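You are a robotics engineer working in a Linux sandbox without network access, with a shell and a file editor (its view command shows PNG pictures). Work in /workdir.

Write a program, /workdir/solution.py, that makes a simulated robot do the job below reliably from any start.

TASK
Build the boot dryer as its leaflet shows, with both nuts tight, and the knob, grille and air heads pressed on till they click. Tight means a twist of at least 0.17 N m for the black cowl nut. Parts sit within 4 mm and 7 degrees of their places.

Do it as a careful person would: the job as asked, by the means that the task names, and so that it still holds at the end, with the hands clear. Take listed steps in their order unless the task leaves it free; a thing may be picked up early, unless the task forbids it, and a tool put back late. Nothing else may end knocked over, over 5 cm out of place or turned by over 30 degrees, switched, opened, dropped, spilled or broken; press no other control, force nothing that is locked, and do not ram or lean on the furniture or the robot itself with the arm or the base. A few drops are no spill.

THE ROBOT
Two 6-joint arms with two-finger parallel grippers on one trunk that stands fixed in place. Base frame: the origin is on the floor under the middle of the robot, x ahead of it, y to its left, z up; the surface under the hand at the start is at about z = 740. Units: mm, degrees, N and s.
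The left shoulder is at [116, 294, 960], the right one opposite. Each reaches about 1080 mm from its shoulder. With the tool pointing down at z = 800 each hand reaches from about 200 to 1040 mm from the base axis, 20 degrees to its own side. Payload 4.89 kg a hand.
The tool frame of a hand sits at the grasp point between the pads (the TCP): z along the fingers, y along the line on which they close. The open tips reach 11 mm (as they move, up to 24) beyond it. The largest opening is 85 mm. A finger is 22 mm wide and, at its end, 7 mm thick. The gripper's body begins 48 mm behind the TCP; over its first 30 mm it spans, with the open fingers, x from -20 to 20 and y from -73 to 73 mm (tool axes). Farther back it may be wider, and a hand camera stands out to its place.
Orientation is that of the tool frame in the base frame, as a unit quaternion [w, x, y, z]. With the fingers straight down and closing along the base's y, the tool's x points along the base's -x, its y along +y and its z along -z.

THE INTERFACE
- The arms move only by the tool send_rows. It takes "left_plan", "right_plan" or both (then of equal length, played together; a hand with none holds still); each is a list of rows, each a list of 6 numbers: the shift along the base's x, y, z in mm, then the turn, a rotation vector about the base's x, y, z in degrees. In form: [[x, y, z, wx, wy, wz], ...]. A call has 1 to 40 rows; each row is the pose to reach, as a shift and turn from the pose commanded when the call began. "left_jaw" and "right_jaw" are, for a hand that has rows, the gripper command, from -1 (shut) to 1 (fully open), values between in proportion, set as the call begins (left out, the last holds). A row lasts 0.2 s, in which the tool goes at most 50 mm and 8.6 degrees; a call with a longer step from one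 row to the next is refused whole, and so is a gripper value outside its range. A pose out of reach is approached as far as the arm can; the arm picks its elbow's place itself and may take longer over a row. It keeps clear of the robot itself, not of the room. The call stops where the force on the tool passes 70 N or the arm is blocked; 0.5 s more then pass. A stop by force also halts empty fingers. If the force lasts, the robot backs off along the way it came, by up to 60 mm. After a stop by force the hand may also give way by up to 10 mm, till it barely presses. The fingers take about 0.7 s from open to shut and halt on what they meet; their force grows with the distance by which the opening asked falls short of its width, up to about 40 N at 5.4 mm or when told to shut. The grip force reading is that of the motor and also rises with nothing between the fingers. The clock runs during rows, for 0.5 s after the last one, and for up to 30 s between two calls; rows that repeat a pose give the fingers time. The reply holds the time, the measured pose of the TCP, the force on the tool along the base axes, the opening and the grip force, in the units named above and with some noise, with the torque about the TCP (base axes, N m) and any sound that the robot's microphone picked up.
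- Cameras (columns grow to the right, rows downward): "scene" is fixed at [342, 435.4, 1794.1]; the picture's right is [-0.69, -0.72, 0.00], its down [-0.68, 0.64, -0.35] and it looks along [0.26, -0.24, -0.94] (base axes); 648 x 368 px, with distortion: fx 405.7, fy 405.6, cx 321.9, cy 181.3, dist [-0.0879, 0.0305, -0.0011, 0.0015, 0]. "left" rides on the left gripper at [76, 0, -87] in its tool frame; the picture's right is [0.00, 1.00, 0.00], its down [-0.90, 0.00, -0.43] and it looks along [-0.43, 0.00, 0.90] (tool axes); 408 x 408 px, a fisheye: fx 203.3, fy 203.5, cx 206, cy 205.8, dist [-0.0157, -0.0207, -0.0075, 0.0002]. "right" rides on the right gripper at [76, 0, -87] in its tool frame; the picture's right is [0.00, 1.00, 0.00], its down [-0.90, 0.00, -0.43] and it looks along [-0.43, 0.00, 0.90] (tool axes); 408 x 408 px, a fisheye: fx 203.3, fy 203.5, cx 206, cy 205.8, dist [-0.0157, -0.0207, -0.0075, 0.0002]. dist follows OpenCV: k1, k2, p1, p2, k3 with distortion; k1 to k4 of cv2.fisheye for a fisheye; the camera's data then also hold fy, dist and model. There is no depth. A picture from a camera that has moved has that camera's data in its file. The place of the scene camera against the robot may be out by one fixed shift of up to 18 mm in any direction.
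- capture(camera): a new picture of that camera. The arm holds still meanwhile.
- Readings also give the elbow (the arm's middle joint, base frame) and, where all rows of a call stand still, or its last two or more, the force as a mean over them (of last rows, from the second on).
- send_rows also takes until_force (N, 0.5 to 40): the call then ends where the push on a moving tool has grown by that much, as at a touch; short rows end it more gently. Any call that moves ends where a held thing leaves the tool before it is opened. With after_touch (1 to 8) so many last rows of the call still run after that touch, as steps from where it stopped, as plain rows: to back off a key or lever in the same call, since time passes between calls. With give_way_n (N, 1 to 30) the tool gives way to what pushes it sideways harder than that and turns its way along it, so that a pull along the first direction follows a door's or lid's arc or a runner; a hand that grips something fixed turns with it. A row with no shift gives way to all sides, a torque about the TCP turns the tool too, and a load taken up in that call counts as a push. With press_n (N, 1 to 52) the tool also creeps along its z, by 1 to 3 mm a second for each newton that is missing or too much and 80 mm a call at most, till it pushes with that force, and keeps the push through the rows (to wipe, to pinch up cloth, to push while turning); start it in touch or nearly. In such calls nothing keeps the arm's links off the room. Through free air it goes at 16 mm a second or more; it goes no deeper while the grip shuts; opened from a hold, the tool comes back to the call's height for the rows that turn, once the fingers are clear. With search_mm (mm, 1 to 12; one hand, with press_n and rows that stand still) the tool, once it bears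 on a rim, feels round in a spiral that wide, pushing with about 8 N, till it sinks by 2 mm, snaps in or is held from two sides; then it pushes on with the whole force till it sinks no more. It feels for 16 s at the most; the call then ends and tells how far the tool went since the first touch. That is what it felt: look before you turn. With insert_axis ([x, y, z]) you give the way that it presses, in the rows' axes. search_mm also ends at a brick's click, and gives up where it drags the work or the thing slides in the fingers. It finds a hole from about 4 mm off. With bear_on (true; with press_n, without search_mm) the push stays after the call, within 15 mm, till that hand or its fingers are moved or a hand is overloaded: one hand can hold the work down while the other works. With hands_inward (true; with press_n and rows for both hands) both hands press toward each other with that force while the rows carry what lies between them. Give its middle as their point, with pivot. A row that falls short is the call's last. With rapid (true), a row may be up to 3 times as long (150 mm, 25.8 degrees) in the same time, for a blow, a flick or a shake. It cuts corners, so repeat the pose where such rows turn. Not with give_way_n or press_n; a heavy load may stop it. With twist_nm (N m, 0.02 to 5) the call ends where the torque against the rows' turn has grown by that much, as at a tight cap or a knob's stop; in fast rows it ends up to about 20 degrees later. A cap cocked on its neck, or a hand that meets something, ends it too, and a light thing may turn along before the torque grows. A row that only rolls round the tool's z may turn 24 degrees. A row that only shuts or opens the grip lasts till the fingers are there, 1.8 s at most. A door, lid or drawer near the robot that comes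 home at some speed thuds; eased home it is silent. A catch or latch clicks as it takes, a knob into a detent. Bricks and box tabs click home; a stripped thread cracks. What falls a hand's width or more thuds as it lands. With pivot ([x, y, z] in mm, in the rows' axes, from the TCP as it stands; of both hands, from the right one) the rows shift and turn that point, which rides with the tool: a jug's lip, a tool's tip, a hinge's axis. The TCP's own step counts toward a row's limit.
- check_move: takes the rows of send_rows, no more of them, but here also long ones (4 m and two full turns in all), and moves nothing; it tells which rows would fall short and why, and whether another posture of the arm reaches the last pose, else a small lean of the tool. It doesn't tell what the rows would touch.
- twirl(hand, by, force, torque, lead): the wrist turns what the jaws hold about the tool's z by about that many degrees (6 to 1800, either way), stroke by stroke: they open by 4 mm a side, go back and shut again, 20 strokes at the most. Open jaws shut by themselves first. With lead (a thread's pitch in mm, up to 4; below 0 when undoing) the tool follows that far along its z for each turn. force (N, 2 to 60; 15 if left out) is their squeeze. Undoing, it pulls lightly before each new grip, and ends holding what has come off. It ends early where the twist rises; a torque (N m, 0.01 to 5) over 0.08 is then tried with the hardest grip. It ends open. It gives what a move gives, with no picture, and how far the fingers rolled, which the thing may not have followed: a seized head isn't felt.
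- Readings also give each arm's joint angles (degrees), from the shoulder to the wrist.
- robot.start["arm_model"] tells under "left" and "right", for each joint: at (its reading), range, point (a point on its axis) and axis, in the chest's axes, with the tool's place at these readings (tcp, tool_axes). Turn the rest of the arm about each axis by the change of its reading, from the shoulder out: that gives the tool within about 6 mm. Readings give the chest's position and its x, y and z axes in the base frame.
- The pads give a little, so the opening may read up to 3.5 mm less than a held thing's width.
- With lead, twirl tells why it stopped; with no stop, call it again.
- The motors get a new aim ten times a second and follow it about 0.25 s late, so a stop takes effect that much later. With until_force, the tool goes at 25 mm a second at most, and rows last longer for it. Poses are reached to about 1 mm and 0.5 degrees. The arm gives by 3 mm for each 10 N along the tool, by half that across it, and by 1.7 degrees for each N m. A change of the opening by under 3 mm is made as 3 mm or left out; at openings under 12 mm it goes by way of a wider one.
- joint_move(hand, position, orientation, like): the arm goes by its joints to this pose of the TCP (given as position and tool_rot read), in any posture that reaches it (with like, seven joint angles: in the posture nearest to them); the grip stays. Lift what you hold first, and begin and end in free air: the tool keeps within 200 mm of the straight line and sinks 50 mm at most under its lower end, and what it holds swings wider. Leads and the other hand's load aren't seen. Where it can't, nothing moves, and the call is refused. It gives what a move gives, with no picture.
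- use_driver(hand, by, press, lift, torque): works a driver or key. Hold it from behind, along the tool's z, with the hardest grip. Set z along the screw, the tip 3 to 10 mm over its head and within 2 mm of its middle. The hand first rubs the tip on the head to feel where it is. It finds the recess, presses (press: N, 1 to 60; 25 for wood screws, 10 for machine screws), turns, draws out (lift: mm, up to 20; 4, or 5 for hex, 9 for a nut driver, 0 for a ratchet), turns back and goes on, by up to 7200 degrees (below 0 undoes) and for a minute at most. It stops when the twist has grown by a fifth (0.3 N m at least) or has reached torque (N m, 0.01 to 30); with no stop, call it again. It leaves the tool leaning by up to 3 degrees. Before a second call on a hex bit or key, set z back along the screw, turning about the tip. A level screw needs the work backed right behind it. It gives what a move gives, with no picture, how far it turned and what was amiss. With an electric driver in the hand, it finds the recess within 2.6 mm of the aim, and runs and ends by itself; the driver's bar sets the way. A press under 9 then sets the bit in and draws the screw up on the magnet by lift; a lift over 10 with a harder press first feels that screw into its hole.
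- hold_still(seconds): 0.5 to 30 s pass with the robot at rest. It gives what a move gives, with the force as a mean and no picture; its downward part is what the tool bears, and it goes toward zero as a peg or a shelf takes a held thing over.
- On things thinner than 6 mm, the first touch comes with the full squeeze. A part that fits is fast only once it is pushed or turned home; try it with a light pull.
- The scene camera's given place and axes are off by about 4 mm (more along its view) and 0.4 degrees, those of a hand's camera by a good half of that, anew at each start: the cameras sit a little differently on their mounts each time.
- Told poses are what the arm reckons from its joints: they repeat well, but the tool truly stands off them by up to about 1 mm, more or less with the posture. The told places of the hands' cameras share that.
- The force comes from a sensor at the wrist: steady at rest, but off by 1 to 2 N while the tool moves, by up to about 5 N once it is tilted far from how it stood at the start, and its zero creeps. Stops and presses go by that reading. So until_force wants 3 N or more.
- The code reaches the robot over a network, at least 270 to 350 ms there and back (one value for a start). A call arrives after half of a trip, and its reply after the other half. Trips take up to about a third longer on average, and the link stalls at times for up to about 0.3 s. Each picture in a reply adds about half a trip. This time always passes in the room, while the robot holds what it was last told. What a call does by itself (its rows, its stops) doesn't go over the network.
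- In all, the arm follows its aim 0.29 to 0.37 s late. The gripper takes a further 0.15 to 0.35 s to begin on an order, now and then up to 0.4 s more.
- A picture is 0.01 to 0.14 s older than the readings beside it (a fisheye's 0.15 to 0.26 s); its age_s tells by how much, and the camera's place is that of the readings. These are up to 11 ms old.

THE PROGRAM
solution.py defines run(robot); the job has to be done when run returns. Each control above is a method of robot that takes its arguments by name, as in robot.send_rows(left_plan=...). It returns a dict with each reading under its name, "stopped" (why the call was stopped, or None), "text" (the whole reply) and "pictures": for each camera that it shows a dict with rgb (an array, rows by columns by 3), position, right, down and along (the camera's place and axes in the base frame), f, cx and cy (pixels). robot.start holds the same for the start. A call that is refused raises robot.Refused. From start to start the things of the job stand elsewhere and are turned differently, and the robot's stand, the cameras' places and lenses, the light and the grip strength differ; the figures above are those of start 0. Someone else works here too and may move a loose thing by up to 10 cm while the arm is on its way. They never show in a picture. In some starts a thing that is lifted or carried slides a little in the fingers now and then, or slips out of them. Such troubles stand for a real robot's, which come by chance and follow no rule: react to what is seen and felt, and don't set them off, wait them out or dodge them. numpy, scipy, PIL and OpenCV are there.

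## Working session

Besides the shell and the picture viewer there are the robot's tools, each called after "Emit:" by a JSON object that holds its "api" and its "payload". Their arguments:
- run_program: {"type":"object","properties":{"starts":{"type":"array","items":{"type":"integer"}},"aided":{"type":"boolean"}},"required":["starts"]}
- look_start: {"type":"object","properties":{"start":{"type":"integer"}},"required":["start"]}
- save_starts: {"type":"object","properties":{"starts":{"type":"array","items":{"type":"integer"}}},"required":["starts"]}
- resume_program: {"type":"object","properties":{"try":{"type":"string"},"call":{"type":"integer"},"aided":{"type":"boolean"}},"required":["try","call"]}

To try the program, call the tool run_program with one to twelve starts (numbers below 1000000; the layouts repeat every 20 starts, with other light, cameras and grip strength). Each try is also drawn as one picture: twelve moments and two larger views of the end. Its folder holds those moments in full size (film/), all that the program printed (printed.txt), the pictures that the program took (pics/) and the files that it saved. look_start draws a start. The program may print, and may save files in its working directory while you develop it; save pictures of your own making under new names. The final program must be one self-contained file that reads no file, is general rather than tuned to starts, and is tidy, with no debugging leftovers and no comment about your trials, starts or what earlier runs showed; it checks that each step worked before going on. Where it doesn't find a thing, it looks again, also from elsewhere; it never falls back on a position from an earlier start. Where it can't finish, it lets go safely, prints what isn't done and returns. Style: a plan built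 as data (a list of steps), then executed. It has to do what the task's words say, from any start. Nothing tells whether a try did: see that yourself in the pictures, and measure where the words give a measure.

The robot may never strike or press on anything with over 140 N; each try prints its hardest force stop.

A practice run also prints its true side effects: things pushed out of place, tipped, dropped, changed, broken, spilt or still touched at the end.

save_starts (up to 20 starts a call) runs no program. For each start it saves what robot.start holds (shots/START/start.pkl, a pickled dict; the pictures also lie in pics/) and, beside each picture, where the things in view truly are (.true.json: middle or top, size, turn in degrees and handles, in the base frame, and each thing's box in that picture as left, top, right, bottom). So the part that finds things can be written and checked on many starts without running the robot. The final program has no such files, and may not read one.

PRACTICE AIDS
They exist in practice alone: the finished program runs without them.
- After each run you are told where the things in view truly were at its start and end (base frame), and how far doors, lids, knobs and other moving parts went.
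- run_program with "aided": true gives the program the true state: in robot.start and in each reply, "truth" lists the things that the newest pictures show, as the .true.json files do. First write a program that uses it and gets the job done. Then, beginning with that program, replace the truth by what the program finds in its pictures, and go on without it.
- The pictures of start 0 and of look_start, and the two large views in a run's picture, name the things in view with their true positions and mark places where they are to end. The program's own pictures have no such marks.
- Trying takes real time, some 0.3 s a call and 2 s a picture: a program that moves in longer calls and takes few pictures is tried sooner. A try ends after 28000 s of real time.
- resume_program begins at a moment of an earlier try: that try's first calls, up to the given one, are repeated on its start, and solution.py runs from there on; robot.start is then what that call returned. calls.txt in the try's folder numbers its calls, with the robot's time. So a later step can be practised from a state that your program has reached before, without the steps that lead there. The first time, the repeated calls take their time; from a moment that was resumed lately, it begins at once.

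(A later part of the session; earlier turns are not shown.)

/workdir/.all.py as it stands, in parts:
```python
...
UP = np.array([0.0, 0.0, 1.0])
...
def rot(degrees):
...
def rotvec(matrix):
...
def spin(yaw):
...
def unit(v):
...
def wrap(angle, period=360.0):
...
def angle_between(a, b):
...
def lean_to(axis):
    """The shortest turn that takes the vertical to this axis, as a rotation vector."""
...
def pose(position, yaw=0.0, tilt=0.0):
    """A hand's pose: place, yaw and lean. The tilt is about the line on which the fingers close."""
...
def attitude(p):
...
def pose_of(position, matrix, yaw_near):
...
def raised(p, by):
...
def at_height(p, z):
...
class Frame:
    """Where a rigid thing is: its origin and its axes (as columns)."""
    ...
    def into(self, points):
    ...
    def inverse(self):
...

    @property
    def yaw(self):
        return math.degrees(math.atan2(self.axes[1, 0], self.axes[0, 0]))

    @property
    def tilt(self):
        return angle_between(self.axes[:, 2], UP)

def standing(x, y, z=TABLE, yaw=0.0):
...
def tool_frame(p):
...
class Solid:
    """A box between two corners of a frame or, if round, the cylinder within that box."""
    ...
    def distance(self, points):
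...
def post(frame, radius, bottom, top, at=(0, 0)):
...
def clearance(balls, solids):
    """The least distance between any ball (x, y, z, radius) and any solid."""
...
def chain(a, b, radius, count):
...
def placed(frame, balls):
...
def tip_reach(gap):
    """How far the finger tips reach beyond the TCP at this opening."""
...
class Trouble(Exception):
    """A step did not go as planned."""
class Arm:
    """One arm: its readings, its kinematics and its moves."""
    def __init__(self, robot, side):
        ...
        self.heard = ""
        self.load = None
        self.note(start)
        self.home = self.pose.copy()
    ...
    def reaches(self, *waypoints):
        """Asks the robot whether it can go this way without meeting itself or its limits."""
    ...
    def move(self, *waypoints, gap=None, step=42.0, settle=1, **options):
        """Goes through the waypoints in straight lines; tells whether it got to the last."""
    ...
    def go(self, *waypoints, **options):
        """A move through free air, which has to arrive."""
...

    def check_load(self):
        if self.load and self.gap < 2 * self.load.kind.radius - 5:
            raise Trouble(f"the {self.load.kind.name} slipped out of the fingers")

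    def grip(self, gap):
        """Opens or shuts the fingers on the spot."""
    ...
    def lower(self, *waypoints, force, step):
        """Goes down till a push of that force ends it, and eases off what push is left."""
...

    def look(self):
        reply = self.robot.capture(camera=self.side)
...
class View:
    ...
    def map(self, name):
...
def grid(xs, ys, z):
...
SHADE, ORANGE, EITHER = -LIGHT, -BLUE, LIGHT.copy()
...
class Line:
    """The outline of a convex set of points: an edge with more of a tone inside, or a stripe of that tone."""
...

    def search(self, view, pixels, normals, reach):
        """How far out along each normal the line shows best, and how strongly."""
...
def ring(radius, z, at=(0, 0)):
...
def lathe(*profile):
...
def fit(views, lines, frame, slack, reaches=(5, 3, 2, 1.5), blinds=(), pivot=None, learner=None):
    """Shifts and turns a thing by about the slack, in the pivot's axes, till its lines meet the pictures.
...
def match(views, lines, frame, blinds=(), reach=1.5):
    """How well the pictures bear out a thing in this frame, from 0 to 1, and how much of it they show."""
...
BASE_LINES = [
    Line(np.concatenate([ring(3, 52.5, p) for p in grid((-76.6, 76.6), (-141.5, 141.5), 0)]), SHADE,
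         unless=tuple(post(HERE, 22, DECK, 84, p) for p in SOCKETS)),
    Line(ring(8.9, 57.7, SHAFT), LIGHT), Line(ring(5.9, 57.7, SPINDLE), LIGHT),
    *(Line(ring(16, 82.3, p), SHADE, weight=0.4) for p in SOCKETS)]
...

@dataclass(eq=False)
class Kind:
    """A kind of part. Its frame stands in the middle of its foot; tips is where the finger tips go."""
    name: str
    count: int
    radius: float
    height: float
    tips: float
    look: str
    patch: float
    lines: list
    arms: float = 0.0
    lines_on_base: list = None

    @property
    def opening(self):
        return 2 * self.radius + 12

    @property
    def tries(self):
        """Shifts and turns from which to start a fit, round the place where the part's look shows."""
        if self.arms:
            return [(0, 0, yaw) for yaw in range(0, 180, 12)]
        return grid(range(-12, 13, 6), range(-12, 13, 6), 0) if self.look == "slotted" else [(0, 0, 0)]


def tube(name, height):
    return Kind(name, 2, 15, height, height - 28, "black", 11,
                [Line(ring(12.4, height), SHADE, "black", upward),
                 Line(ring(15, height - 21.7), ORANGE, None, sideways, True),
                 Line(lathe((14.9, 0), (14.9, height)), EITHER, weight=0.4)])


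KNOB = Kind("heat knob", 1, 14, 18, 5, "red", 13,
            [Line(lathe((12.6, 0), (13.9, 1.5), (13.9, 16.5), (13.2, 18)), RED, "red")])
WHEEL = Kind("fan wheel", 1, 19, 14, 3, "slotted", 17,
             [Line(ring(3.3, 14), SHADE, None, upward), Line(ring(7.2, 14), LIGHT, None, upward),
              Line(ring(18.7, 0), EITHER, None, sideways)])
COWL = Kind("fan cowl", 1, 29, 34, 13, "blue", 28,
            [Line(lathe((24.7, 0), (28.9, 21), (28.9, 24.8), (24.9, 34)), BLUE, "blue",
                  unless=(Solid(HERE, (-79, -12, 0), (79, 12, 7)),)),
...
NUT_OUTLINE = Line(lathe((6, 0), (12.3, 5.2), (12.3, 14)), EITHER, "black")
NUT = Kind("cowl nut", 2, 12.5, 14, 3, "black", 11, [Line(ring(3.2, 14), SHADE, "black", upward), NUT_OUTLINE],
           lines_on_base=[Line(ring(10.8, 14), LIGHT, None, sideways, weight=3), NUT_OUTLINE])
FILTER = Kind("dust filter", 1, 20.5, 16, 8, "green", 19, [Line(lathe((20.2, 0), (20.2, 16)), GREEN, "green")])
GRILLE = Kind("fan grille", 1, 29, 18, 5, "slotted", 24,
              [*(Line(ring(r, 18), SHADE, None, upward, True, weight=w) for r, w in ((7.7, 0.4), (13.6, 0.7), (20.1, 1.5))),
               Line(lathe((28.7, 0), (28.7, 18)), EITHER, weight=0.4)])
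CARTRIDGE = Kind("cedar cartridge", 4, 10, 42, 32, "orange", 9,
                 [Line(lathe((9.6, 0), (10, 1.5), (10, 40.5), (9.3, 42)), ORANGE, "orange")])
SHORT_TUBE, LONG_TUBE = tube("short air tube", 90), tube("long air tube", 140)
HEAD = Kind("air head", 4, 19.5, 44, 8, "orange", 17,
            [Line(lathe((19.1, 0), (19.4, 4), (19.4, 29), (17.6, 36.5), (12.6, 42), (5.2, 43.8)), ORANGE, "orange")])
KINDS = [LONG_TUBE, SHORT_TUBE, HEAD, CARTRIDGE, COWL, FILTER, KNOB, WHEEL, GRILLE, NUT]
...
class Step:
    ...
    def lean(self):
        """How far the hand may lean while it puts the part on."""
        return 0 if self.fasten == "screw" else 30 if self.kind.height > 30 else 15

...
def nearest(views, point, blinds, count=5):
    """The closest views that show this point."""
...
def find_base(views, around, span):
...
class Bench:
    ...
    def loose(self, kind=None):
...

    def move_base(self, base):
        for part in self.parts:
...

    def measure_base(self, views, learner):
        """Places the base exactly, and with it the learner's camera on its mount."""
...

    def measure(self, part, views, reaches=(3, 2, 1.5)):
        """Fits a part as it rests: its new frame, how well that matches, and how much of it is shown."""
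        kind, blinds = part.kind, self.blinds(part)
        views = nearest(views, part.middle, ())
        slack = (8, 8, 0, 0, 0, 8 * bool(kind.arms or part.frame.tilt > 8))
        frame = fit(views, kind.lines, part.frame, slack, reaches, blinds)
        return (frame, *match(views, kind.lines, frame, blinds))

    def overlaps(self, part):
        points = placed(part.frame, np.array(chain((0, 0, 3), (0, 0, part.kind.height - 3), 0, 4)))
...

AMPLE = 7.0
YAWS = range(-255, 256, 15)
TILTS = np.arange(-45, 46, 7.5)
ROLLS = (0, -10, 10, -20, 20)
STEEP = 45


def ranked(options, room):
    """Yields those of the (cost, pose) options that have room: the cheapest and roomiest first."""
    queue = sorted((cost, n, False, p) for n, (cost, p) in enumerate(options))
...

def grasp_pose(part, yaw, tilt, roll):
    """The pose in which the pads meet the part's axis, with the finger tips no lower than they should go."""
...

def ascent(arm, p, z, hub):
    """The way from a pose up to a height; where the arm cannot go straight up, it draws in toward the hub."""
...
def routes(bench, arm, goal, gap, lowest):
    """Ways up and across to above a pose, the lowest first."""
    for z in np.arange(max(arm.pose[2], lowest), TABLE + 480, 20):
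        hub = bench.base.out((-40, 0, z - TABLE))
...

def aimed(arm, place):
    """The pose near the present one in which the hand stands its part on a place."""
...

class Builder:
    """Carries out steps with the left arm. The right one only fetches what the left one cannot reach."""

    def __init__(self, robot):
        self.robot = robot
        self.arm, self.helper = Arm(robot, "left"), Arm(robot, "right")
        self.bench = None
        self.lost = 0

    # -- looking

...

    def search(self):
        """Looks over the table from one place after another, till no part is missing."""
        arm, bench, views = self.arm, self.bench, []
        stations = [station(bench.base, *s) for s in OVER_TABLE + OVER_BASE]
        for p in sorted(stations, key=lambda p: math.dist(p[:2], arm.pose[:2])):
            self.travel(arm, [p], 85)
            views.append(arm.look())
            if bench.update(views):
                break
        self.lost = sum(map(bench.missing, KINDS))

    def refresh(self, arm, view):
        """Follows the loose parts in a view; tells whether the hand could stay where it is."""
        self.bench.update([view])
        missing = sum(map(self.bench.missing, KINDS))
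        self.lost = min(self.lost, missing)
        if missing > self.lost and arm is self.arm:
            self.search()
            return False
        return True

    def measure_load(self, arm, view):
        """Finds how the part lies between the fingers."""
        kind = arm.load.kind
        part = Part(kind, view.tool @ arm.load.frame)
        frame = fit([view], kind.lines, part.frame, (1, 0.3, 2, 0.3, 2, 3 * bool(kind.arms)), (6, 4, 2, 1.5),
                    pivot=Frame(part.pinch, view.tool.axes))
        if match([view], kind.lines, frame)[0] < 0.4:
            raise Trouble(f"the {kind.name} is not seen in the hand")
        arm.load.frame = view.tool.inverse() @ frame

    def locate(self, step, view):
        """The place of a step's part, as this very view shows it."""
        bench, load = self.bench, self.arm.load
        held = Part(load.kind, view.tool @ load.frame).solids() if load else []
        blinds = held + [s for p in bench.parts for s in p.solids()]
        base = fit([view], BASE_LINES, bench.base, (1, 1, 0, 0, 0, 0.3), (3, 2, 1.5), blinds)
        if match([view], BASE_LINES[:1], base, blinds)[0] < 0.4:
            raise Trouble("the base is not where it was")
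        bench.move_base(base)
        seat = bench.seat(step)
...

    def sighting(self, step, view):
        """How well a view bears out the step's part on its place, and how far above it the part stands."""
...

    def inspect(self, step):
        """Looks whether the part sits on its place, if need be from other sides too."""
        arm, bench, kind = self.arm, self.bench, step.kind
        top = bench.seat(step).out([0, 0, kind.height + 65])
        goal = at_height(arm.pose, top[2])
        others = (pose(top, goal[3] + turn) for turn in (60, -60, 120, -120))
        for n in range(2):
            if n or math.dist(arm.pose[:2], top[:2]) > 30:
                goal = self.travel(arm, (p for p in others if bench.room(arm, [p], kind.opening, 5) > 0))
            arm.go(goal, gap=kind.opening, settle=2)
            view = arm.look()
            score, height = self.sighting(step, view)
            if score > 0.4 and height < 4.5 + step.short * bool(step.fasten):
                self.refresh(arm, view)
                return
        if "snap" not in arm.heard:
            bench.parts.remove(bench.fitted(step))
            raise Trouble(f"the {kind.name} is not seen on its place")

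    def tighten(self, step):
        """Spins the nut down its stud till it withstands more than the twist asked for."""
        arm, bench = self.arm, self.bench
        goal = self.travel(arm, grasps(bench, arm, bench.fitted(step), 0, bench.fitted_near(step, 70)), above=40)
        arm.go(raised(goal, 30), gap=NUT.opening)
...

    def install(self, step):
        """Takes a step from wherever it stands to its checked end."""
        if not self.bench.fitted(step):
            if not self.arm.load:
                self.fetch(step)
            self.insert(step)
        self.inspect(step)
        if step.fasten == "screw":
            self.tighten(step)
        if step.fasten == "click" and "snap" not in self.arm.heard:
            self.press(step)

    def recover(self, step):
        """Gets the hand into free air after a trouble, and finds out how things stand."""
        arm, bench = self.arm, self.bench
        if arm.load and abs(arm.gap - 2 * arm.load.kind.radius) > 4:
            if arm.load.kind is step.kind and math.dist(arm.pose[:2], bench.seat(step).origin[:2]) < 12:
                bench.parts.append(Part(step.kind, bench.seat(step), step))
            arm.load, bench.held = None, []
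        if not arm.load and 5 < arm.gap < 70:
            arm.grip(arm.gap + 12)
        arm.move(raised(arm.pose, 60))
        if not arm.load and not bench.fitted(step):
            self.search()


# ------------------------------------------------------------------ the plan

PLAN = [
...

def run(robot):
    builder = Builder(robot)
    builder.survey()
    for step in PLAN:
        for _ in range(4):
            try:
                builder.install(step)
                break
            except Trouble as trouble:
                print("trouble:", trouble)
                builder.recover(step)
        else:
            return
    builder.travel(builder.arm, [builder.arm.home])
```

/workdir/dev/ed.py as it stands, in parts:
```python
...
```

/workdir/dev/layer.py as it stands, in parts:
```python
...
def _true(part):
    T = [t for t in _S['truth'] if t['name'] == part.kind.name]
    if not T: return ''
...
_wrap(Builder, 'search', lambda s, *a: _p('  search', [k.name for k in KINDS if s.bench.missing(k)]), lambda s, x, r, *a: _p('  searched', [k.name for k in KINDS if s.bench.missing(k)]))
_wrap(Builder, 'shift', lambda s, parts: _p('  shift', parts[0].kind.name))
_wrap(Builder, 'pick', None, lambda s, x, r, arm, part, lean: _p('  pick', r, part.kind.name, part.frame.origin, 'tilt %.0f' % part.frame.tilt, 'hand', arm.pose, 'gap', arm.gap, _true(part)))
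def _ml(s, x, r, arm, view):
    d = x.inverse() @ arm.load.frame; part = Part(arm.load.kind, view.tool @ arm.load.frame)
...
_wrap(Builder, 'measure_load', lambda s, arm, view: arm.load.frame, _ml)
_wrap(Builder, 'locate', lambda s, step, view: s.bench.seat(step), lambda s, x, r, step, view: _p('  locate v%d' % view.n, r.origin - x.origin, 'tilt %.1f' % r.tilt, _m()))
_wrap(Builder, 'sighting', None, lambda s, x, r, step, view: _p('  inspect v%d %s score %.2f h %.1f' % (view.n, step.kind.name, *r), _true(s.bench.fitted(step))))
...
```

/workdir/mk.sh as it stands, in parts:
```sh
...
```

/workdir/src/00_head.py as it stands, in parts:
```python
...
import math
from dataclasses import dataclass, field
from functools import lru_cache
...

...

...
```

```bash
cd /workdir/dev && cp -r ../src ../src_old && python - <<'E'
from ed import *
# ---- things
swap(T,'def tube(','KNOB = ','''def tube(name, height):
    return Kind(name, 2, 15, height, height - 28, "black", 11,
                [Line(ring(11.9, height), SHADE, "black", upward),
                 Line(ring(15, height - 21.7), ORANGE, None, sideways, True),
                 Line(lathe((14.9, 0), (14.9, height - 2), (13.3, height)), EITHER, weight=0.4)])


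''')
swap(T,'@dataclass(eq=False)\nclass Part','@dataclass(eq=False)\nclass Step','''@dataclass(eq=False)
class Part:
    """A part, where it is, and the step that put it on, if any has."""
    kind: Kind
    frame: Frame
    step: "Step" = None

    @property
    def middle(self):
        return self.frame.out([0, 0, self.kind.height / 2])

    @property
    def axis(self):
        return self.frame.axes[:, 2]

    def width(self, across):
        """The opening at which fingers that close along this line meet the part."""
        return self.kind.height if abs(self.axis @ across) > 0.7 else 2 * self.kind.radius

    def hindmost(self, way):
        """How far back the part reaches against a direction."""
        along = abs(self.axis @ way)
        return self.middle @ way - along * self.kind.height / 2 - math.sqrt(max(0, 1 - along ** 2)) * self.kind.radius

    def solids(self):
        kind = self.kind
        bar = [Solid(self.frame, (-kind.arms, -11, 0), (kind.arms, 11, 6.5))] if kind.arms else []
        return [post(self.frame, kind.radius, 0, kind.height), *bar]

    def balls(self):
        kind = self.kind
        points = lathe(*((kind.radius, z) for z in np.linspace(0, kind.height, 4)))[::4]
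        if kind.arms:
            points = np.r_[points, grid(np.linspace(-kind.arms, kind.arms, 11), (-11, 11), 0)]
        return placed(self.frame, np.c_[points, np.zeros(len(points))])


def resting(part, place, slope):
    """The part turned as little as brings its axis to this slope, and laid with its middle over a place."""
    axes = place.axes.T @ part.frame.axes
    lean = lean_to(axes[:, 2])
    axes = rot(slope * unit(lean) - lean) @ axes
    frame = Frame(-axes[:, 2] * part.kind.height / 2, axes)
    frame.origin[2] -= Part(part.kind, frame).hindmost(UP)
    return Part(part.kind, place @ frame)


''')
sub(T,'return 0 if self.fasten == "screw" else 30 if self.kind.height > 30 else 15','return 30 if self.kind.height > 30 else 22.5 if self.kind is NUT else 15')
# ---- arm
sub(A,'''        self.load = None
        self.note''','''        self.load, self.grasped = None, 0.0
        self.note''')
sub(A,'''    def check_load(self):
        if self.load and self.gap < 2 * self.load.kind.radius - 5:
''','''    @property
    def holds(self):
        return bool(self.load) and abs(self.gap - self.grasped) < 4.5

    def check_load(self):
        if self.load and not self.holds:
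''')
sub(A,'''    def look(self):''','''    def carried(self):
        """The part in the hand, in the base frame."""
        return Part(self.load.kind, tool_frame(self.pose) @ self.load.frame)

    def look(self):''')
# ---- planner
swap(P,'AMPLE = ','def ranked','''AMPLE = 7.0
YAWS = np.arange(-255, 256, 15)
TILTS = np.arange(-60, 61, 7.5)
ROLLS = (0, -10, 10, -20, 20)
STEEPEST, ANYHOW = 62, 180
PLAY = 12.0


''')
swap(P,'def grasp_pose','def ascent','''def slant(part, p):
    """How far the hand in this pose would lean if the part in it were upright."""
    return angle_between(part.axis, -attitude(p)[:, 2])


def opening(part, p):
    return min(85, part.width(attitude(p)[:, 1]) + PLAY)


def grasp_pose(part, along, yaw, tilt, roll=0):
    """The pose in which the pads meet the part's axis, with the finger tips short of any side it may rest on."""
    tool = attitude(pose((0, 0, 0), yaw, tilt)) @ rot([roll, 0, 0])
    width = part.width(tool[:, 1])
    reach = tip_reach(width)
    position = part.frame.out([0, 0, along]) - (reach - 8) * tool[:, 2]
    sides = [(UP, min(part.kind.tips, 8))]
    if part.frame.tilt > 45:
        sides = [(UP, 2.5), (unit(-tool[:, 2] * (1, 1, 0)), 2.5)][:1 + bool(tilt)]
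    for way, margin in sides:
        x, y, z = way @ tool
        tips = position @ way - 11 * abs(x) - (width + PLAY + 14) / 2 * abs(y) + reach * z
        position = position + way * max(0, part.hindmost(way) + margin - tips)
    return pose_of(position, tool, yaw)


def grips(part, lean):
    """Ways to take hold of a part: a cost, and the arguments of grasp_pose."""
    kind, slope = part.kind, part.frame.tilt
    usual = kind.tips + 8
    if 45 < slope < 135:
        heading = math.degrees(math.atan2(part.axis[1], part.axis[0]))
        holds = [(0, usual, 0)]
        if lean == ANYHOW:
            holds += [(3, along, 0) for along in np.arange(min(14, kind.height / 2), usual - 8, 16)]
            holds += [(8, kind.height / 2, 90)] * (kind.height < 70)
        for cost, along, across in holds:
            for yaw in heading + across + np.arange(-360, 361, 180):
                yield from ((cost + 0.05 * abs(tilt), along, yaw, tilt) for tilt in TILTS)
    else:
        along = usual if slope < 90 else kind.height - usual
        for yaw in YAWS + part.frame.yaw * bool(kind.arms):
            askew = abs(wrap(yaw - part.frame.yaw, 180)) * bool(kind.arms)
            for tilt in TILTS:
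                for roll in ROLLS if lean == ANYHOW and abs(tilt) < 20 else (0,):
                    yield 1.5 * abs(roll) + 0.05 * askew, along, yaw, tilt, roll


def grasps(bench, arm, part, lean, but=()):
    """The poses in which to take a part, such that the hand leans no more than this when it is upright."""
    options = []
    for cost, *grip in grips(part, lean):
        p = grasp_pose(part, *grip)
        if abs(p[3]) < 270 and slant(part, p) <= lean + 1:
            options.append((cost + 0.25 * slant(part, p) + 0.003 * abs(p[3] - arm.pose[3]), p))
    return ranked(options, lambda p: bench.room(arm, [p, raised(p, 90)], opening(part, p), 0.5, (part, *but)) - 2)


def clamped(part, tool, gap):
    """A part in the frame of the tool that grips it: midway between the pads and square to them."""
    held = Part(part.kind, tool.inverse() @ part.frame)
    if abs(held.axis[1]) > 0.7:
        pinch, axis = held.middle, held.axis * (0, 1, 0)
    else:
        pinch, axis = held.frame.out(held.frame.into([0, 0, tip_reach(gap) - 8]) * UP), held.axis * (1, 0, 1)
    turn = rot(np.degrees(np.cross(held.axis, unit(axis))))
    return Part(part.kind, Frame(pinch * (1, 0, 1), turn) @ Frame(held.frame.origin - pinch, held.frame.axes))


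def holding(load, frame, yaw_near):
    """The hand's pose that brings the part it holds into this frame."""
    tool = frame @ load.frame.inverse()
    return pose_of(tool.origin, tool.axes, yaw_near)


def laying(load, p, place, slope=0):
    """The pose near p in which the hand lays its part on a place, with the part's axis at this slope."""
    frame = resting(Part(load.kind, tool_frame(p) @ load.frame), place, slope).frame
    return holding(load, frame, p[3])


def seating(load, p, seat):
    """The pose near p in which the hand holds its part on a seat; one with arms goes lengthwise."""
    if not load.kind.arms:
        return laying(load, p, seat)
    yaw = (seat.inverse() @ tool_frame(p) @ load.frame).yaw
    return holding(load, seat @ standing(0, 0, 0, 180 * round(yaw / 180)), p[3])


def roomy(bench, arm, poses, but=()):
    """Those of the poses in which the hand can open and draw back, the best first."""
    return ranked([(0.003 * abs(p[3] - arm.pose[3]), p) for p in poses],
                  lambda p: bench.room(arm, [p, raised(p, 80)], min(85, arm.gap + PLAY), 0.5, but) - 2)


def seatings(bench, arm, step):
    yaws = range(-270, 271, 90) if step.kind.arms else YAWS
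    poses = [seating(arm.load, pose((0, 0, 0), yaw), bench.seat(step)) for yaw in yaws]
    return roomy(bench, arm, poses, bench.fitted_near(step, 70))


def free_places(bench, arm, radius):
    """Places on the table within easy reach and this far from all else, the freest first."""
    points = grid(bench.xs[::8], bench.ys[::8], TABLE + 10)
    away, out = (np.linalg.norm(points[:, :2] - c[:2], axis=1) for c in (bench.base.origin, arm.pivots[0]))
    free = np.min([s.distance(points) for s in bench.solids()]
                  + [points[:, 0] - bench.front, bench.ys[-1] - 100 - points[:, 1]], 0)
    free[(away > 400) | (out < 320) | (out > 860)] = 0
    order = np.argsort(0.02 * away - np.minimum(free, radius + 70))[:30]
    return [standing(*points[n, :2]) for n in order if free[n] > radius + 10]


def parkings(bench, arm):
    """Poses in which to leave the held part on the table: as upright as may be, and handy to take again."""
    load, kind = arm.load, arm.load.kind
    for slope in (0, 90, 180):
        if abs(180 - load.frame.tilt - slope) < STEEPEST:
            for place in free_places(bench, arm, max(kind.radius, kind.arms, kind.height / 2 * (slope == 90))):
                for p in roomy(bench, arm, [laying(load, pose((0, 0, 0), yaw), place, slope) for yaw in YAWS[::2]]):
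                    if exists(grasps(bench, arm, Part(kind, tool_frame(p) @ load.frame), max(0, slope - 45))):
                        yield p
                        break


''')
sub(P,'''    for z in np.arange(max(arm.pose[2], lowest), TABLE + 480, 20):''','''    lowest = max(arm.pose[2], lowest)
    for z in np.arange(lowest, max(lowest + 1, TABLE + 480), 20):''')
# ---- bench
swap(B,'    def move_base(','    def measure_base','''    def follow_base(self, views, blinds):
        """Fits the base anew, with all that sits on it; tells whether the views bear it out."""
        base = fit(views, BASE_LINES, self.base, (1, 1, 0, 0, 0, 0.3), (3, 2, 1.5), blinds)
        if match(views, BASE_LINES[:1], base, blinds)[0] < 0.5:
            base = find_base(views, self.base.origin, 130) or self.base
            base = fit(views, BASE_LINES[:1], base, (20, 20, 0, 0, 0, 5), (10, 6, 4))
            base = fit(views, BASE_LINES, base, (20, 20, 0, 0, 0, 5))
            if match(views, BASE_LINES[:1], base)[0] < 0.6:
                return False
        for part in self.parts:
            if part.step:
                part.frame = base @ self.base.inverse() @ part.frame
        self.base = base
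        return True

''')
swap(B,'    def measure(self','    def overlaps','''    def measure(self, part, views, reaches=(3, 2, 1.5)):
        """Fits a part as it rests: its new frame, how well that matches, and how much of it is shown."""
        kind, blinds = part.kind, self.blinds(part)
        views = nearest(views, part.middle, ())
        slack = (8, 8, 0, 0, 0, 8 * bool(kind.arms or abs(part.axis[2]) < 0.99))
        frame = fit(views, kind.lines, part.frame, slack, reaches, blinds, Frame(part.middle))
        return (frame, *match(views, kind.lines, frame, blinds))

''')
# ---- builder
swap(U,'def aimed(','    # -- looking','''class Builder:
    """Carries out steps with the left arm, while the right one keeps out of the way."""

    def __init__(self, robot):
        self.robot = robot
        self.arm, self.other = Arm(robot, "left"), Arm(robot, "right")
        self.bench = None
        self.lost = 0

''')
sub(U,'self.helper','self.other',0)
swap(U,'    def search(','    def sighting(','''    def search(self):
        """Looks over the table from one place after another, till no part is missing."""
        arm, bench, views = self.arm, self.bench, []
        stations = [station(bench.base, *s) for s in OVER_TABLE + OVER_BASE]
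        for p in sorted(stations, key=lambda p: math.dist(p[:2], arm.pose[:2])):
            with suppress(Trouble):
                views.append(self.look_from((raised(p, z) for z in (0, 50, 100)), 85))
                if bench.update(views):
                    break
        self.lost = sum(map(bench.missing, KINDS))

    def look_from(self, poses, gap):
        arm = self.arm
        arm.go(self.travel((p for p in poses if self.bench.room(arm, [p], gap, 12) > 0), gap), settle=2)
        return arm.look()

    def refresh(self, view):
        """Follows the loose parts in a view; tells whether the hand could stay where it is."""
        self.bench.update([view])
        missing = sum(map(self.bench.missing, KINDS))
        self.lost = min(self.lost, missing)
        if missing > self.lost:
            self.search()
            return False
        return True

    def measure_load(self, view):
        """Finds how the part lies between the fingers, where it may have slid or turned."""
        arm, kind = self.arm, self.arm.load.kind
        lines, known = kind.lines_in_hand or kind.lines, arm.carried().frame
        pads = Frame(view.tool.out([0, 0, tip_reach(arm.gap) - 8]), view.tool.axes)
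        slides = [((0, 0, 0), (0, 0, 0)), ((0, 0, 6), (0, 0, 0)), ((0, 0, 0), (0, 6, 0)), ((0, 0, 0), (0, -6, 0))]
        slides += [((0, 0, 0), (0, 0, turn)) for turn in (-10, -5, 5, 10) if kind.arms]
        best = 0.45
        for n, (shift, turn) in enumerate(slides):
            frame = pads @ Frame(np.array(shift, float), rot(turn)) @ pads.inverse() @ known
            frame = fit([view], lines, frame, (1, 0.3, 2, 0.3, 2, 3 * bool(kind.arms)), (5, 3, 2, 1.5), pivot=pads)
            score = match([view], lines, frame)[0] - 0.08 * bool(n)
            if score > best:
                best, arm.load.frame = score, view.tool.inverse() @ frame

    def locate(self, step, view):
        """The place of a step's part, as this very view shows it."""
        bench = self.bench
        held = self.arm.carried().solids() if self.arm.load else []
        before = bench.seat(step)
        if not bench.follow_base([view], held + [s for p in bench.parts for s in p.solids()]):
            raise Trouble("the base is not seen where it was")
        seat = bench.seat(step)
        if math.dist(seat.origin, before.origin) > 12:
            raise Trouble("the base has been moved")
        for tube in bench.fitted_near(step, 20):
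            if tube.kind in (SHORT_TUBE, LONG_TUBE) and step.kind is HEAD:
                rise = step.height - tube.step.height
                frame = fit([view], tube.kind.lines, seat @ standing(0, 0, -rise), (0.2, 0.2, 0, 1, 1, 0),
                            blinds=held + bench.blinds(*bench.fitted_near(step, 20)))
                return frame @ standing(0, 0, rise)
        return seat

    # -- moving and handling

    def travel(self, goals, gap=None, above=0.0):
        """Goes over the first of the goals that there is a way to, at least so far above it; returns that goal."""
        arm, bench = self.arm, self.bench
        lowest = 0 if arm.load else max([TABLE] + [50 - p.hindmost(-UP) for p in bench.loose()])
        for goal in islice(goals, 6):
            for way in islice(routes(bench, arm, goal, max(gap or 0, arm.gap), max(lowest, goal[2] + above)), 2):
                if arm.reaches(*way, goal):
                    if gap and way[0][2] > arm.pose[2] + 5:
                        arm.go(way.pop(0))
                    arm.go(*way, gap=gap, settle=2)
                    return goal
        raise Trouble("there is no free way")

    def pick(self, part, lean):
        """Takes a part up, unless things are found changed on the way to it."""
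        arm, bench, kind = self.arm, self.bench, part.kind
        grasp = self.travel(grasps(bench, arm, part, lean), min(85, 2 * kind.radius + PLAY), 110)
        gap = opening(part, grasp)
        for last in (False, True):
            before = Part(kind, part.frame)
            if not self.refresh(arm.look()) or part not in bench.parts:
                return
            tool = part.frame @ before.frame.inverse() @ tool_frame(grasp)
            grasp = pose_of(tool.origin, tool.axes, grasp[3])
            if math.dist(before.middle, part.middle) > 8 or bench.room(arm, [grasp], gap, 0, (part,)) < 0:
                return
            if not last:
                arm.go(at_height(grasp, arm.pose[2] - 10), raised(grasp, 60), gap=gap, settle=2)
        arm.lower(raised(grasp, 52), grasp, force=5, step=5)
        if arm.pose[2] > grasp[2] + 3:
            raise Trouble(f"the hand met something on its way down to the {kind.name}")
        arm.grip(0)
        if abs(arm.gap - part.width(attitude(grasp)[:, 1])) > 3.5:
            raise Trouble(f"the fingers did not close on the {kind.name}")
        arm.load, arm.grasped = clamped(part, tool_frame(arm.pose), arm.gap), arm.gap
        bench.parts.remove(part)
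        bench.held = [arm.load]

    def hover(self, goals, above):
        """Carries the part to above the first goal that can be reached, and looks at it there."""
        arm = self.arm
        goal = self.travel(goals, above=above)
        if arm.pose[2] > goal[2] + above + 5:
            arm.go(raised(goal, above), settle=2)
        view = arm.look()
        self.measure_load(view)
        return view

    def release(self, part):
        """Opens the hand, and notes where the part now is."""
        arm = self.arm
        arm.grip(arm.gap + PLAY)
        arm.load, self.bench.held = None, []
        self.bench.parts.append(part)

    def put_down(self):
        """Leaves the held part on a free place of the table."""
        arm = self.arm
        self.hover(parkings(self.bench, arm), 30)
        part = arm.carried()
        place, slope = standing(*part.middle[:2]), 90 * round(part.frame.tilt / 90)
        goal = laying(arm.load, arm.pose, place, slope)
        arm.go(raised(goal, 12))
        arm.lower(raised(goal, -5), force=4, step=2)
        self.release(resting(arm.carried(), place, slope))
        arm.go(raised(arm.pose, 70))

    def choose(self, step):
        """The part to take next and the lean allowed: the step's own, or else one that is in its way."""
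        arm, bench = self.arm, self.bench
        if not bench.loose(step.kind):
            self.search()
        parts = bench.loose(step.kind)
        if not parts:
            raise Trouble(f"no {step.kind.name} is in sight")
        slants = {p: slant(p, g) for p in parts for g in islice(grasps(bench, arm, p, step.lean), 1)}
        if slants:
            return min(slants, key=slants.get), step.lean
        neighbours = sorted(bench.loose(), key=lambda p: math.dist(p.middle, parts[0].middle))[1:4]
        for part in parts + neighbours:
            if exists(grasps(bench, arm, part, ANYHOW)):
                return part, ANYHOW
        raise Trouble(f"the {step.kind.name} is out of reach")

    def fetch(self, step):
        """Gets the step's part into the hand, held so that it can be put on."""
        arm = self.arm
        for _ in range(14):
            if not arm.load:
                self.pick(*self.choose(step))
            elif (arm.load.kind is step.kind and 180 - arm.load.frame.tilt < step.lean + 5
                  and exists(seatings(self.bench, arm, step))):
                return
            else:
                self.put_down()
        raise Trouble(f"the {step.kind.name} could not be taken")

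    # -- assembling

    def insert(self, step):
        """Puts the held part on its place and lets go of it there."""
        arm, bench = self.arm, self.bench
        seat = self.locate(step, self.hover(seatings(bench, arm, step), step.depth + HOVER))
        goal = seating(arm.load, arm.pose, seat)
        on = goal[2] + step.short + max(3, 0.25 * step.depth)
        arm.heard = ""
        arm.go(raised(goal, step.depth + 12))
        arm.go(raised(goal, step.depth + 5), step=3)
        arm.lower(raised(goal, step.depth + 3), raised(goal, step.short - 4), force=6, step=2.5)
        if arm.pose[2] > on:
            arm.lower(raised(goal, step.short - 5), force=12, step=1.5)
        if arm.pose[2] > on:
            arm.move(arm.pose, press_n=8, search_mm=4, insert_axis=[0, 0, -1])
            arm.check_load()
        if arm.pose[2] > on:
            raise Trouble(f"the {step.kind.name} did not go on")
        if step.fasten == "click":
            arm.lower(raised(goal, -8), force=28, step=1.5)
        self.release(Part(step.kind, bench.seat(step), step))

''')
swap(U,'    def inspect(','    def tighten(','''    def inspect(self, step):
        """Looks whether the part sits on its place, if need be from another side too."""
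        arm, bench, kind = self.arm, self.bench, step.kind
        top = bench.seat(step).out([0, 0, kind.height + 65])
        for again in (False, True):
            if again or math.dist(arm.pose[:2], top[:2]) > 30:
                view = self.look_from((pose(top, arm.pose[3] + turn) for turn in (60, -60, 120, -120)), kind.opening)
            else:
                arm.go(at_height(arm.pose, top[2]), gap=kind.opening, settle=2)
                view = arm.look()
            score, height = self.sighting(step, view)
            if score > 0.4 and height < 4.5 + step.short * bool(step.fasten):
                self.refresh(view)
                return
        if "snap" not in arm.heard:
            bench.parts.remove(bench.fitted(step))
            raise Trouble(f"the {kind.name} is not seen on its place")

''')
sub(U,'self.travel(arm, grasps(bench, arm, bench.fitted','self.travel(grasps(bench, arm, bench.fitted')
swap(U,'    def install(',None,'''    def install(self, step):
        """Takes a step from wherever it stands to its checked end."""
        if not self.bench.fitted(step):
            self.fetch(step)
            self.insert(step)
        self.inspect(step)
        if step.fasten == "screw":
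            self.tighten(step)
        if step.fasten == "click" and "snap" not in self.arm.heard:
            self.press(step)

    def recover(self, step, regrasp):
        """Gets the hand into free air after a trouble, and finds out how things stand."""
        arm, bench = self.arm, self.bench
        if arm.load and not arm.holds:
            if arm.load.kind is step.kind and math.dist(arm.carried().frame.origin[:2], bench.seat(step).origin[:2]) < 6:
                bench.parts.append(Part(step.kind, bench.seat(step), step))
            arm.load, bench.held = None, []
        if not arm.load and 5 < arm.gap < 70:
            arm.grip(arm.gap + PLAY)
        arm.move(at_height(arm.pose, max(arm.pose[2], min(arm.pose[2] + 60, TABLE + 320))))
        if arm.load and regrasp:
            self.put_down()
        if not arm.load and not bench.fitted(step):
            self.search()


''')
sub(T,'    lines_on_base: list = None\n','    lines_on_base: list = None\n    lines_in_hand: list = None\n')
sub(T,'weight=3), NUT_OUTLINE])','weight=3), NUT_OUTLINE],\n           lines_in_hand=[Line(ring(3.2, 14), EITHER, None, upward), NUT_OUTLINE])')
sub('/workdir/src/00_head.py','from dataclasses','from contextlib import suppress\nfrom dataclasses')
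swap(R,'def run(',None,'''def run(robot):
    builder = Builder(robot)
    builder.survey()
    for step in PLAN:
        for attempt in range(6):
            try:
                if attempt:
                    builder.recover(step, attempt % 2 == 0)
                builder.install(step)
                break
            except Trouble as trouble:
                print("trouble:", trouble)
        else:
            return
    builder.travel([builder.arm.home])
''')
# ---- dev layer
sub(L,"_wrap(Builder, 'shift', lambda s, parts: _p('  shift', parts[0].kind.name))","_wrap(Builder, 'put_down', lambda s: _p('  put down', s.arm.load.kind.name), lambda s, x, r: _p('  laid', s.bench.parts[-1].middle, 'slope %.0f' % s.bench.parts[-1].frame.tilt, 'hand', s.arm.pose))")
sub(L,"lambda s, x, r, arm, part, lean: _p('  pick', r, part.kind.name, part.frame.origin, 'tilt %.0f' % part.frame.tilt, 'hand', arm.pose, 'gap', arm.gap, _true(part))","lambda s, x, r, part, lean: _p('  pick', bool(s.arm.load), part.kind.name, part.middle, 'tilt %.0f' % part.frame.tilt, 'hand', s.arm.pose, 'gap', s.arm.gap, _true(part))")
swap(L,'def _ml(',"_wrap(Builder, 'locate'",'''def _ml(s, x, r, view):
    arm = s.arm; part = arm.carried(); pads = [0, 0, tip_reach(arm.gap) - 8]
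    _p('  load v%d' % view.n, 'slid', arm.load.frame.out(x.into(pads)) - pads, 'turn', rotvec(arm.load.frame.axes @ x.axes.T), 'm %.2f' % match([view], part.kind.lines_in_hand or part.kind.lines, part.frame)[0], _true(part))
_wrap(Builder, 'measure_load', lambda s, view: s.arm.load.frame, _ml)
''')
sub(L,"if t['name'] == part.kind.name","if t['name'].endswith(part.kind.name)")
E
cat > t26.py <<'E'
from off import *
def play(b,arm,step,out):
    """offline fetch + seat"""
    name=step.kind.name.split()[-1]
    for _ in range(10):
        if not arm.load:
            parts=b.loose(step.kind); sl={p:g for p in parts for g in islice(grasps(b,arm,p,step.lean),1)}
            if sl: part=min(sl,key=lambda p:slant(p,sl[p])); g=sl[part]
            else:
                for part in parts+sorted(b.loose(),key=lambda p:math.dist(p.middle,parts[0].middle))[1:4]:
                    g=next(grasps(b,arm,part,ANYHOW),None)
                    if g is not None: break
                else: out.append('NOGRASP '+name); b.parts.remove(parts[0]); return False
            if not sl or slant(part,g)>1: out.append(f'{part.kind.name.split()[-1]}{"" if sl else "*"} s{slant(part,g):.0f} t{np.linalg.norm(g[4:]):.0f}')
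            arm.gap=arm.grasped=part.width(attitude(g)[:,1]); arm.load=clamped(part,tool_frame(g),arm.gap); b.parts.remove(part); arm.pose=g
        elif arm.load.kind is step.kind and 180-arm.load.frame.tilt<step.lean+5 and (s:=next(seatings(b,arm,step),None)) is not None:
            if next(routes(b,arm,s,arm.gap,s[2]+step.depth+HOVER),None) is None: out.append('NOROUTE '+name)
            arm.pose=raised(s,60); arm.load=None; return True
        else:
            p=next(parkings(b,arm),None)
            if p is None: out.append('NOPLACE '+name); arm.load=None; return False
            if next(routes(b,arm,p,arm.gap,p[2]+30),None) is None: out.append('NOROUTE2 '+name)
            arm.pose=p; b.parts.append(arm.carried()); out.append(f'->{b.parts[-1].frame.tilt:.0f}'); arm.load=None; arm.pose=raised(p,70)
    out.append('LOOP'); arm.load=None; return False
def bench_of(k):
    A,st,vs,B,Lf,bl=scene(k); vs=vs[2:]
    b=Bench(B); b.measure_room(vs); b.update(vs); b.measure_clutter(vs); return b,A['left']
if __name__=='__main__':
  for k in map(int,sys.argv[1:]):
    b,arm=bench_of(k); out=[]; t=time.time()
    for step in PLAN:
        play(b,arm,step,out); b.parts.append(Part(step.kind,b.seat(step),step))
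    print(k,round(time.time()-t),'s','; '.join(out),flush=True)
E
export OMP_NUM_THREADS=1; (python t26.py 0 1 2 3 4 5 6 7 8 9 > /tmp/a & python t26.py 10 11 12 13 14 15 16 17 18 19 > /tmp/b; wait; cat /tmp/a /tmp/b)
```

```text
0 12 s filter s15 t15; cartridge s22 t22; ->0; cartridge s30 t30; ->0; tube s15 t15
1 16 s nut s15 t15; cartridge s7 t7; cartridge* s20 t20; tube s15 t15; head s30 t30
2 5 s tube s22 t22
3 6 s cowl s15 t15; nut s7 t7; cartridge s7 t7; tube s15 t15
4 9 s nut s7 t7; filter* s30 t30; ->0; cartridge s7 t7; tube s22 t22; head s22 t22
5 5 s nut s7 t7; tube s7 t7; head s7 t7
6 9 s knob s7 t7; nut s15 t15; cartridge s15 t15; ->0; tube s15 t15; head s15 t15
7 9 s cartridge s22 t22; ->0; tube s22 t22; head s15 t15
8 8 s nut s7 t7; nut s15 t15; cartridge s7 t7; tube s15 t15; head s22 t22
9 5 s nut s22 t22
10 8 s knob* s22 t22; ->0; cowl s7 t7; nut s7 t7; tube s22 t22; head s7 t7
11 5 s head s15 t15
12 8 s knob s15 t15; nut s22 t22; cartridge s22 t22; ->0
13 6 s knob s7 t7; nut s22 t22; cartridge s7 t7
14 6 s wheel s7 t7; nut s22 t22; cartridge s7 t7
15 5 s nut s7 t7; tube s7 t7
16 9 s cartridge s30 t30; ->0; head s15 t15
17 9 s nut s15 t15; cartridge s7 t7; cartridge s7 t7; tube s22 t22; head s7 t7; head s22 t22
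18 5 s nut s15 t15
19 5 s knob s15 t15; tube s15 t15; head s7 t7
```

```bash
cd /workdir/dev && python - <<'E'
from ed import *
swap(P,'    sides = [(UP, min','        x, y, z = way @ tool','''    behind = unit(-tool[:, 2] * (1, 1, 0))
    for way in (UP, behind) if tilt and part.frame.tilt > 45 else (UP,):
        margin = max(2.5, along - 8) if way @ part.axis > 0.7 and not roll else 2.5
''')
E
cat > t35.py <<'E'
from t26 import *
import copy
rng=np.random.default_rng(int(sys.argv[1]))
for k in map(int,sys.argv[2:]):
    b,arm=bench_of(k); home=arm.pose.copy()
    for step in PLAN:
        part=b.loose(step.kind)[0]
        if step.kind not in(FILTER,):
          for slope in (90,180) if step.kind.height<20 else (90,):
            keep=list(b.parts); b.parts=[p for p in keep if p.step or p.kind is not step.kind]
            for _ in range(200):
                f=Frame(np.zeros(3),spin(rng.uniform(0,360))@rot([slope-.01,0,0])@spin(0))
                q=resting(Part(step.kind,f),standing(*(part.middle[:2]+rng.normal(0,45,2))),slope)
                pts=placed(q.frame,np.array(chain((0,0,3),(0,0,q.kind.height-3),q.kind.radius*.95,6)))
                if clearance(pts,b.solids()+b.walls)>0 and q.middle[0]>b.front+15: break
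            b.parts.append(q); out=[]; t=time.time(); arm.pose=home.copy(); ok=play(b,arm,step,out)
            print(k,'ok ' if ok else 'BAD',step.kind.name,slope,(q.middle-b.base.origin)[:2].round(),'clear %.0f'%clearance(pts,[s for s in b.solids(q)]+b.walls),'%.0fs'%(time.time()-t),'; '.join(o.split(' ',1)[-1] if ok else o for o in out),flush=True)
            b.parts=keep
        b.parts.remove(part); b.parts.append(Part(step.kind,b.seat(step),step))
E
export OMP_NUM_THREADS=1; (timeout 500 python t35.py 1 2 > /tmp/a & timeout 500 python t35.py 2 5 > /tmp/b; wait; cat /tmp/a /tmp/b)
```

```text
2 ok  heat knob 90 [127. 217.] clear 46 1s s83 t7; ->90; s45 t45; ->0
2 ok  heat knob 180 [130. 223.] clear 42 3s s135 t45; ->90; s53 t37; ->0
2 ok  fan wheel 90 [ 171. -341.] clear 34 1s s45 t45; ->0
2 ok  fan wheel 180 [ 146. -333.] clear 18 3s s135 t45; ->90; s53 t37; ->0
2 BAD fan cowl 90 [-139.  -23.] clear 20 0s cowl* s75 t15; NOPLACE cowl
2 ok  cowl nut 90 [-142.  142.] clear 49 2s s60 t30; ->90; s38 t52; ->0
2 ok  cowl nut 180 [-156.  155.] clear 53 2s s128 t52; ->90; s45 t45; ->0
2 ok  cowl nut 90 [-222. -154.] clear 18 1s s90 t0; ->90; s38 t52; ->0
2 ok  cowl nut 180 [-230. -187.] clear 47 2s s120 t60; ->90; s45 t45; ->0
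2 ok  fan grille 90 [-133. -300.] clear 60 0s s30 t60; ->0
2 ok  fan grille 180 [-140. -337.] clear 25 1s s120 t60; ->90; s45 t45; ->0
2 ok  cedar cartridge 90 [-218.  107.] clear 96 0s s53 t37; ->0
2 ok  cedar cartridge 90 [203. 216.] clear 1 1s s90 t7; ->90; s30 t60
2 ok  cedar cartridge 90 [  94. -293.] clear 33 3s s0 t0; ->0; s90 t0; ->90; s30 t60
2 ok  cedar cartridge 90 [   5. -216.] clear 22 1s s98 t7; ->90; s53 t37; ->0
2 ok  short air tube 90 [ 66. 217.] clear 21 1s s90 t0; ->90; s45 t45; ->0
2 ok  short air tube 90 [   9. -339.] clear 1 1s s45 t45; ->0
2 ok  long air tube 90 [-86. 366.] clear 34 2s s0 t0; ->0; s30 t60
2 ok  long air tube 90 [ 186. -384.] clear 7 1s s98 t7; ->90; s45 t45; ->0
2 ok  air head 90 [-229.  273.] clear 139 0s s90 t0; ->90; s30 t60
2 ok  air head 90 [-73. 310.] clear 105 0s s105 t15; ->90; s30 t60
2 ok  air head 90 [-143.  -79.] clear 30 0s s30 t60
2 ok  air head 90 [-233.  -66.] clear 115 0s s45 t45; ->0
5 ok  heat knob 90 [-145.  208.] clear 41 1s s45 t45; ->0
5 ok  heat knob 180 [-40. 278.] clear 11 3s s172 t7; ->180; s120 t60; ->90; s45 t45; ->0
5 ok  fan wheel 90 [-169. -142.] clear 4 1s s98 t7; ->90; s53 t37; ->0
5 ok  fan wheel 180 [-160. -169.] clear 19 1s s120 t60; ->90; s45 t45; ->0
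5 BAD fan cowl 90 [-206.  -15.] clear 27 0s cowl* s68 t22; NOPLACE cowl
5 ok  cowl nut 90 [ -33. -226.] clear 2 1s s90 t15; ->90; s45 t45; ->0
5 ok  cowl nut 180 [  22. -246.] clear 55 1s s120 t60; ->90; s45 t45; ->0
5 ok  cowl nut 90 [ 31. 391.] clear 40 1s s90 t37; ->90; s45 t45; ->0
5 ok  cowl nut 180 [-82. 230.] clear 52 1s s128 t52; ->90; s45 t45; ->0
5 BAD fan grille 90 [-188. -210.] clear 23 7s grille* s60 t30; ->90; grille* s60 t30; ->90; grille* s60 t30; ->90; grille* s60 t30; ->90; grille* s60 t30; ->90; LOOP
5 BAD fan grille 180 [-184. -246.] clear 39 6s grille* s120 t60; ->90; grille* s60 t30; ->90; grille* s60 t30; ->90; grille* s60 t30; ->90; grille* s60 t30; ->90; LOOP
5 ok  cedar cartridge 90 [-118.   88.] clear 22 1s s90 t7; ->90; s53 t37; ->0
5 ok  cedar cartridge 90 [-62. 232.] clear 63 1s s38 t52; ->0
5 ok  cedar cartridge 90 [-134. -140.] clear 29 1s s68 t22; ->90; s53 t37; ->0
5 ok  cedar cartridge 90 [-127.   15.] clear 32 1s s90 t0; ->90; s53 t37; ->0
5 ok  short air tube 90 [-117.  297.] clear 19 0s s53 t37; ->0
5 ok  short air tube 90 [ -54. -381.] clear 24 1s s68 t22; ->90; s45 t45; ->0
5 ok  long air tube 90 [-12. 232.] clear 9 1s s68 t22; ->90; s30 t60
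5 ok  long air tube 90 [ 218. -353.] clear 34 1s s68 t22; ->90; s30 t60
5 ok  air head 90 [-162.  270.] clear 112 0s s68 t22; ->90; s30 t60
5 ok  air head 90 [-106. -137.] clear 3 1s s90 t15; ->90; s30 t60
5 ok  air head 90 [ 109. -205.] clear 5 1s s90 t7; ->90; s30 t60
5 ok  air head 90 [170. 278.] clear 48 2s s68 t22; ->90; s30 t60
```

```bash
cd /workdir/dev && python - <<'E'
from ed import *
sub(P,'if lean == ANYHOW:','if lean > HANDY:')
sub(P,'ROLLS if lean == ANYHOW and','ROLLS if lean > HANDY and')
sub(P,'STEEPEST, ANYHOW = 62, 180','HANDY, STEEPEST = 45, 62')
sub(P,'max(0, slope - 45)','max(0, slope - HANDY)')
sub(U,'''        for part in parts + neighbours:
            if exists(grasps(bench, arm, part, ANYHOW)):
                return part, ANYHOW
''','''        for part in parts + neighbours:
            for lean in (HANDY, 90 + HANDY, 180):
                if exists(grasps(bench, arm, part, lean)):
                    return part, lean
''')
sub('t26.py','g=next(grasps(b,arm,part,ANYHOW),None)','g=next((g for l in (45,135,180) for g in grasps(b,arm,part,l)),None)')
E
cat > hB.py <<'E'
def _turn(B, part):
    for lean in (45, 135, 180):
        if exists(grasps(B.bench, B.arm, part, lean)): break
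    B.pick(part, lean); B.put_down(); return B.bench.parts[-1]
def _shots(B, part, flip):
    true = part.frame @ flip; m = part.middle
    for yaw, h in ((0, 110), (100, 110), (-100, 110), (0, 230)):
        try:
            v = B.look_from((pose(m + (0, 0, h + z), yaw + d) for z in (0, 40, 80) for d in (0, 25, -25)), 85)
            with open('labels.txt', 'a') as f: _print(repr((v.n, part.kind.name, true.origin.round(1).tolist(), true.axes.round(4).tolist())), file=f)
        except Trouble as t: _p('no view', t)
    _p('SHOT', part.kind.name, 'slope %.0f' % true.tilt, _true(part))
def _run(robot):
    B = Builder(robot); B.survey()
    Bench.update = lambda s, v: True
    Builder.measure_load = lambda s, v: None
    for kind in (NUT, KNOB, WHEEL, GRILLE, FILTER, HEAD, LONG_TUBE, CARTRIDGE):
        try:
            part = B.bench.loose(kind)[0]; flip = Frame(np.array([0, 0, kind.height]), rot([180, 0, 0]))
            B.pick(part, 45); B.put_down(); part = B.bench.parts[-1]
            part.frame = part.frame @ flip
            for _ in range(4):
                part = _turn(B, part)
                if part.frame.tilt < 135: _shots(B, part, flip)
                if part.frame.tilt < 45 or (kind.height > 20 and part.frame.tilt < 135): break
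        except Trouble as t:
            print('trouble', kind.name, t)
            if B.arm.load and B.arm.holds: B.arm.lower(at_height(B.arm.pose, 750), force=4, step=5)
            B.arm.load = None; B.bench.held = []; B.arm.grip(B.arm.gap + 15); B.arm.move(raised(B.arm.pose, 80))
E
cd .. && ./mk.sh dev/layer.py dev/hB.py
```

```text
1619 solution.py
```

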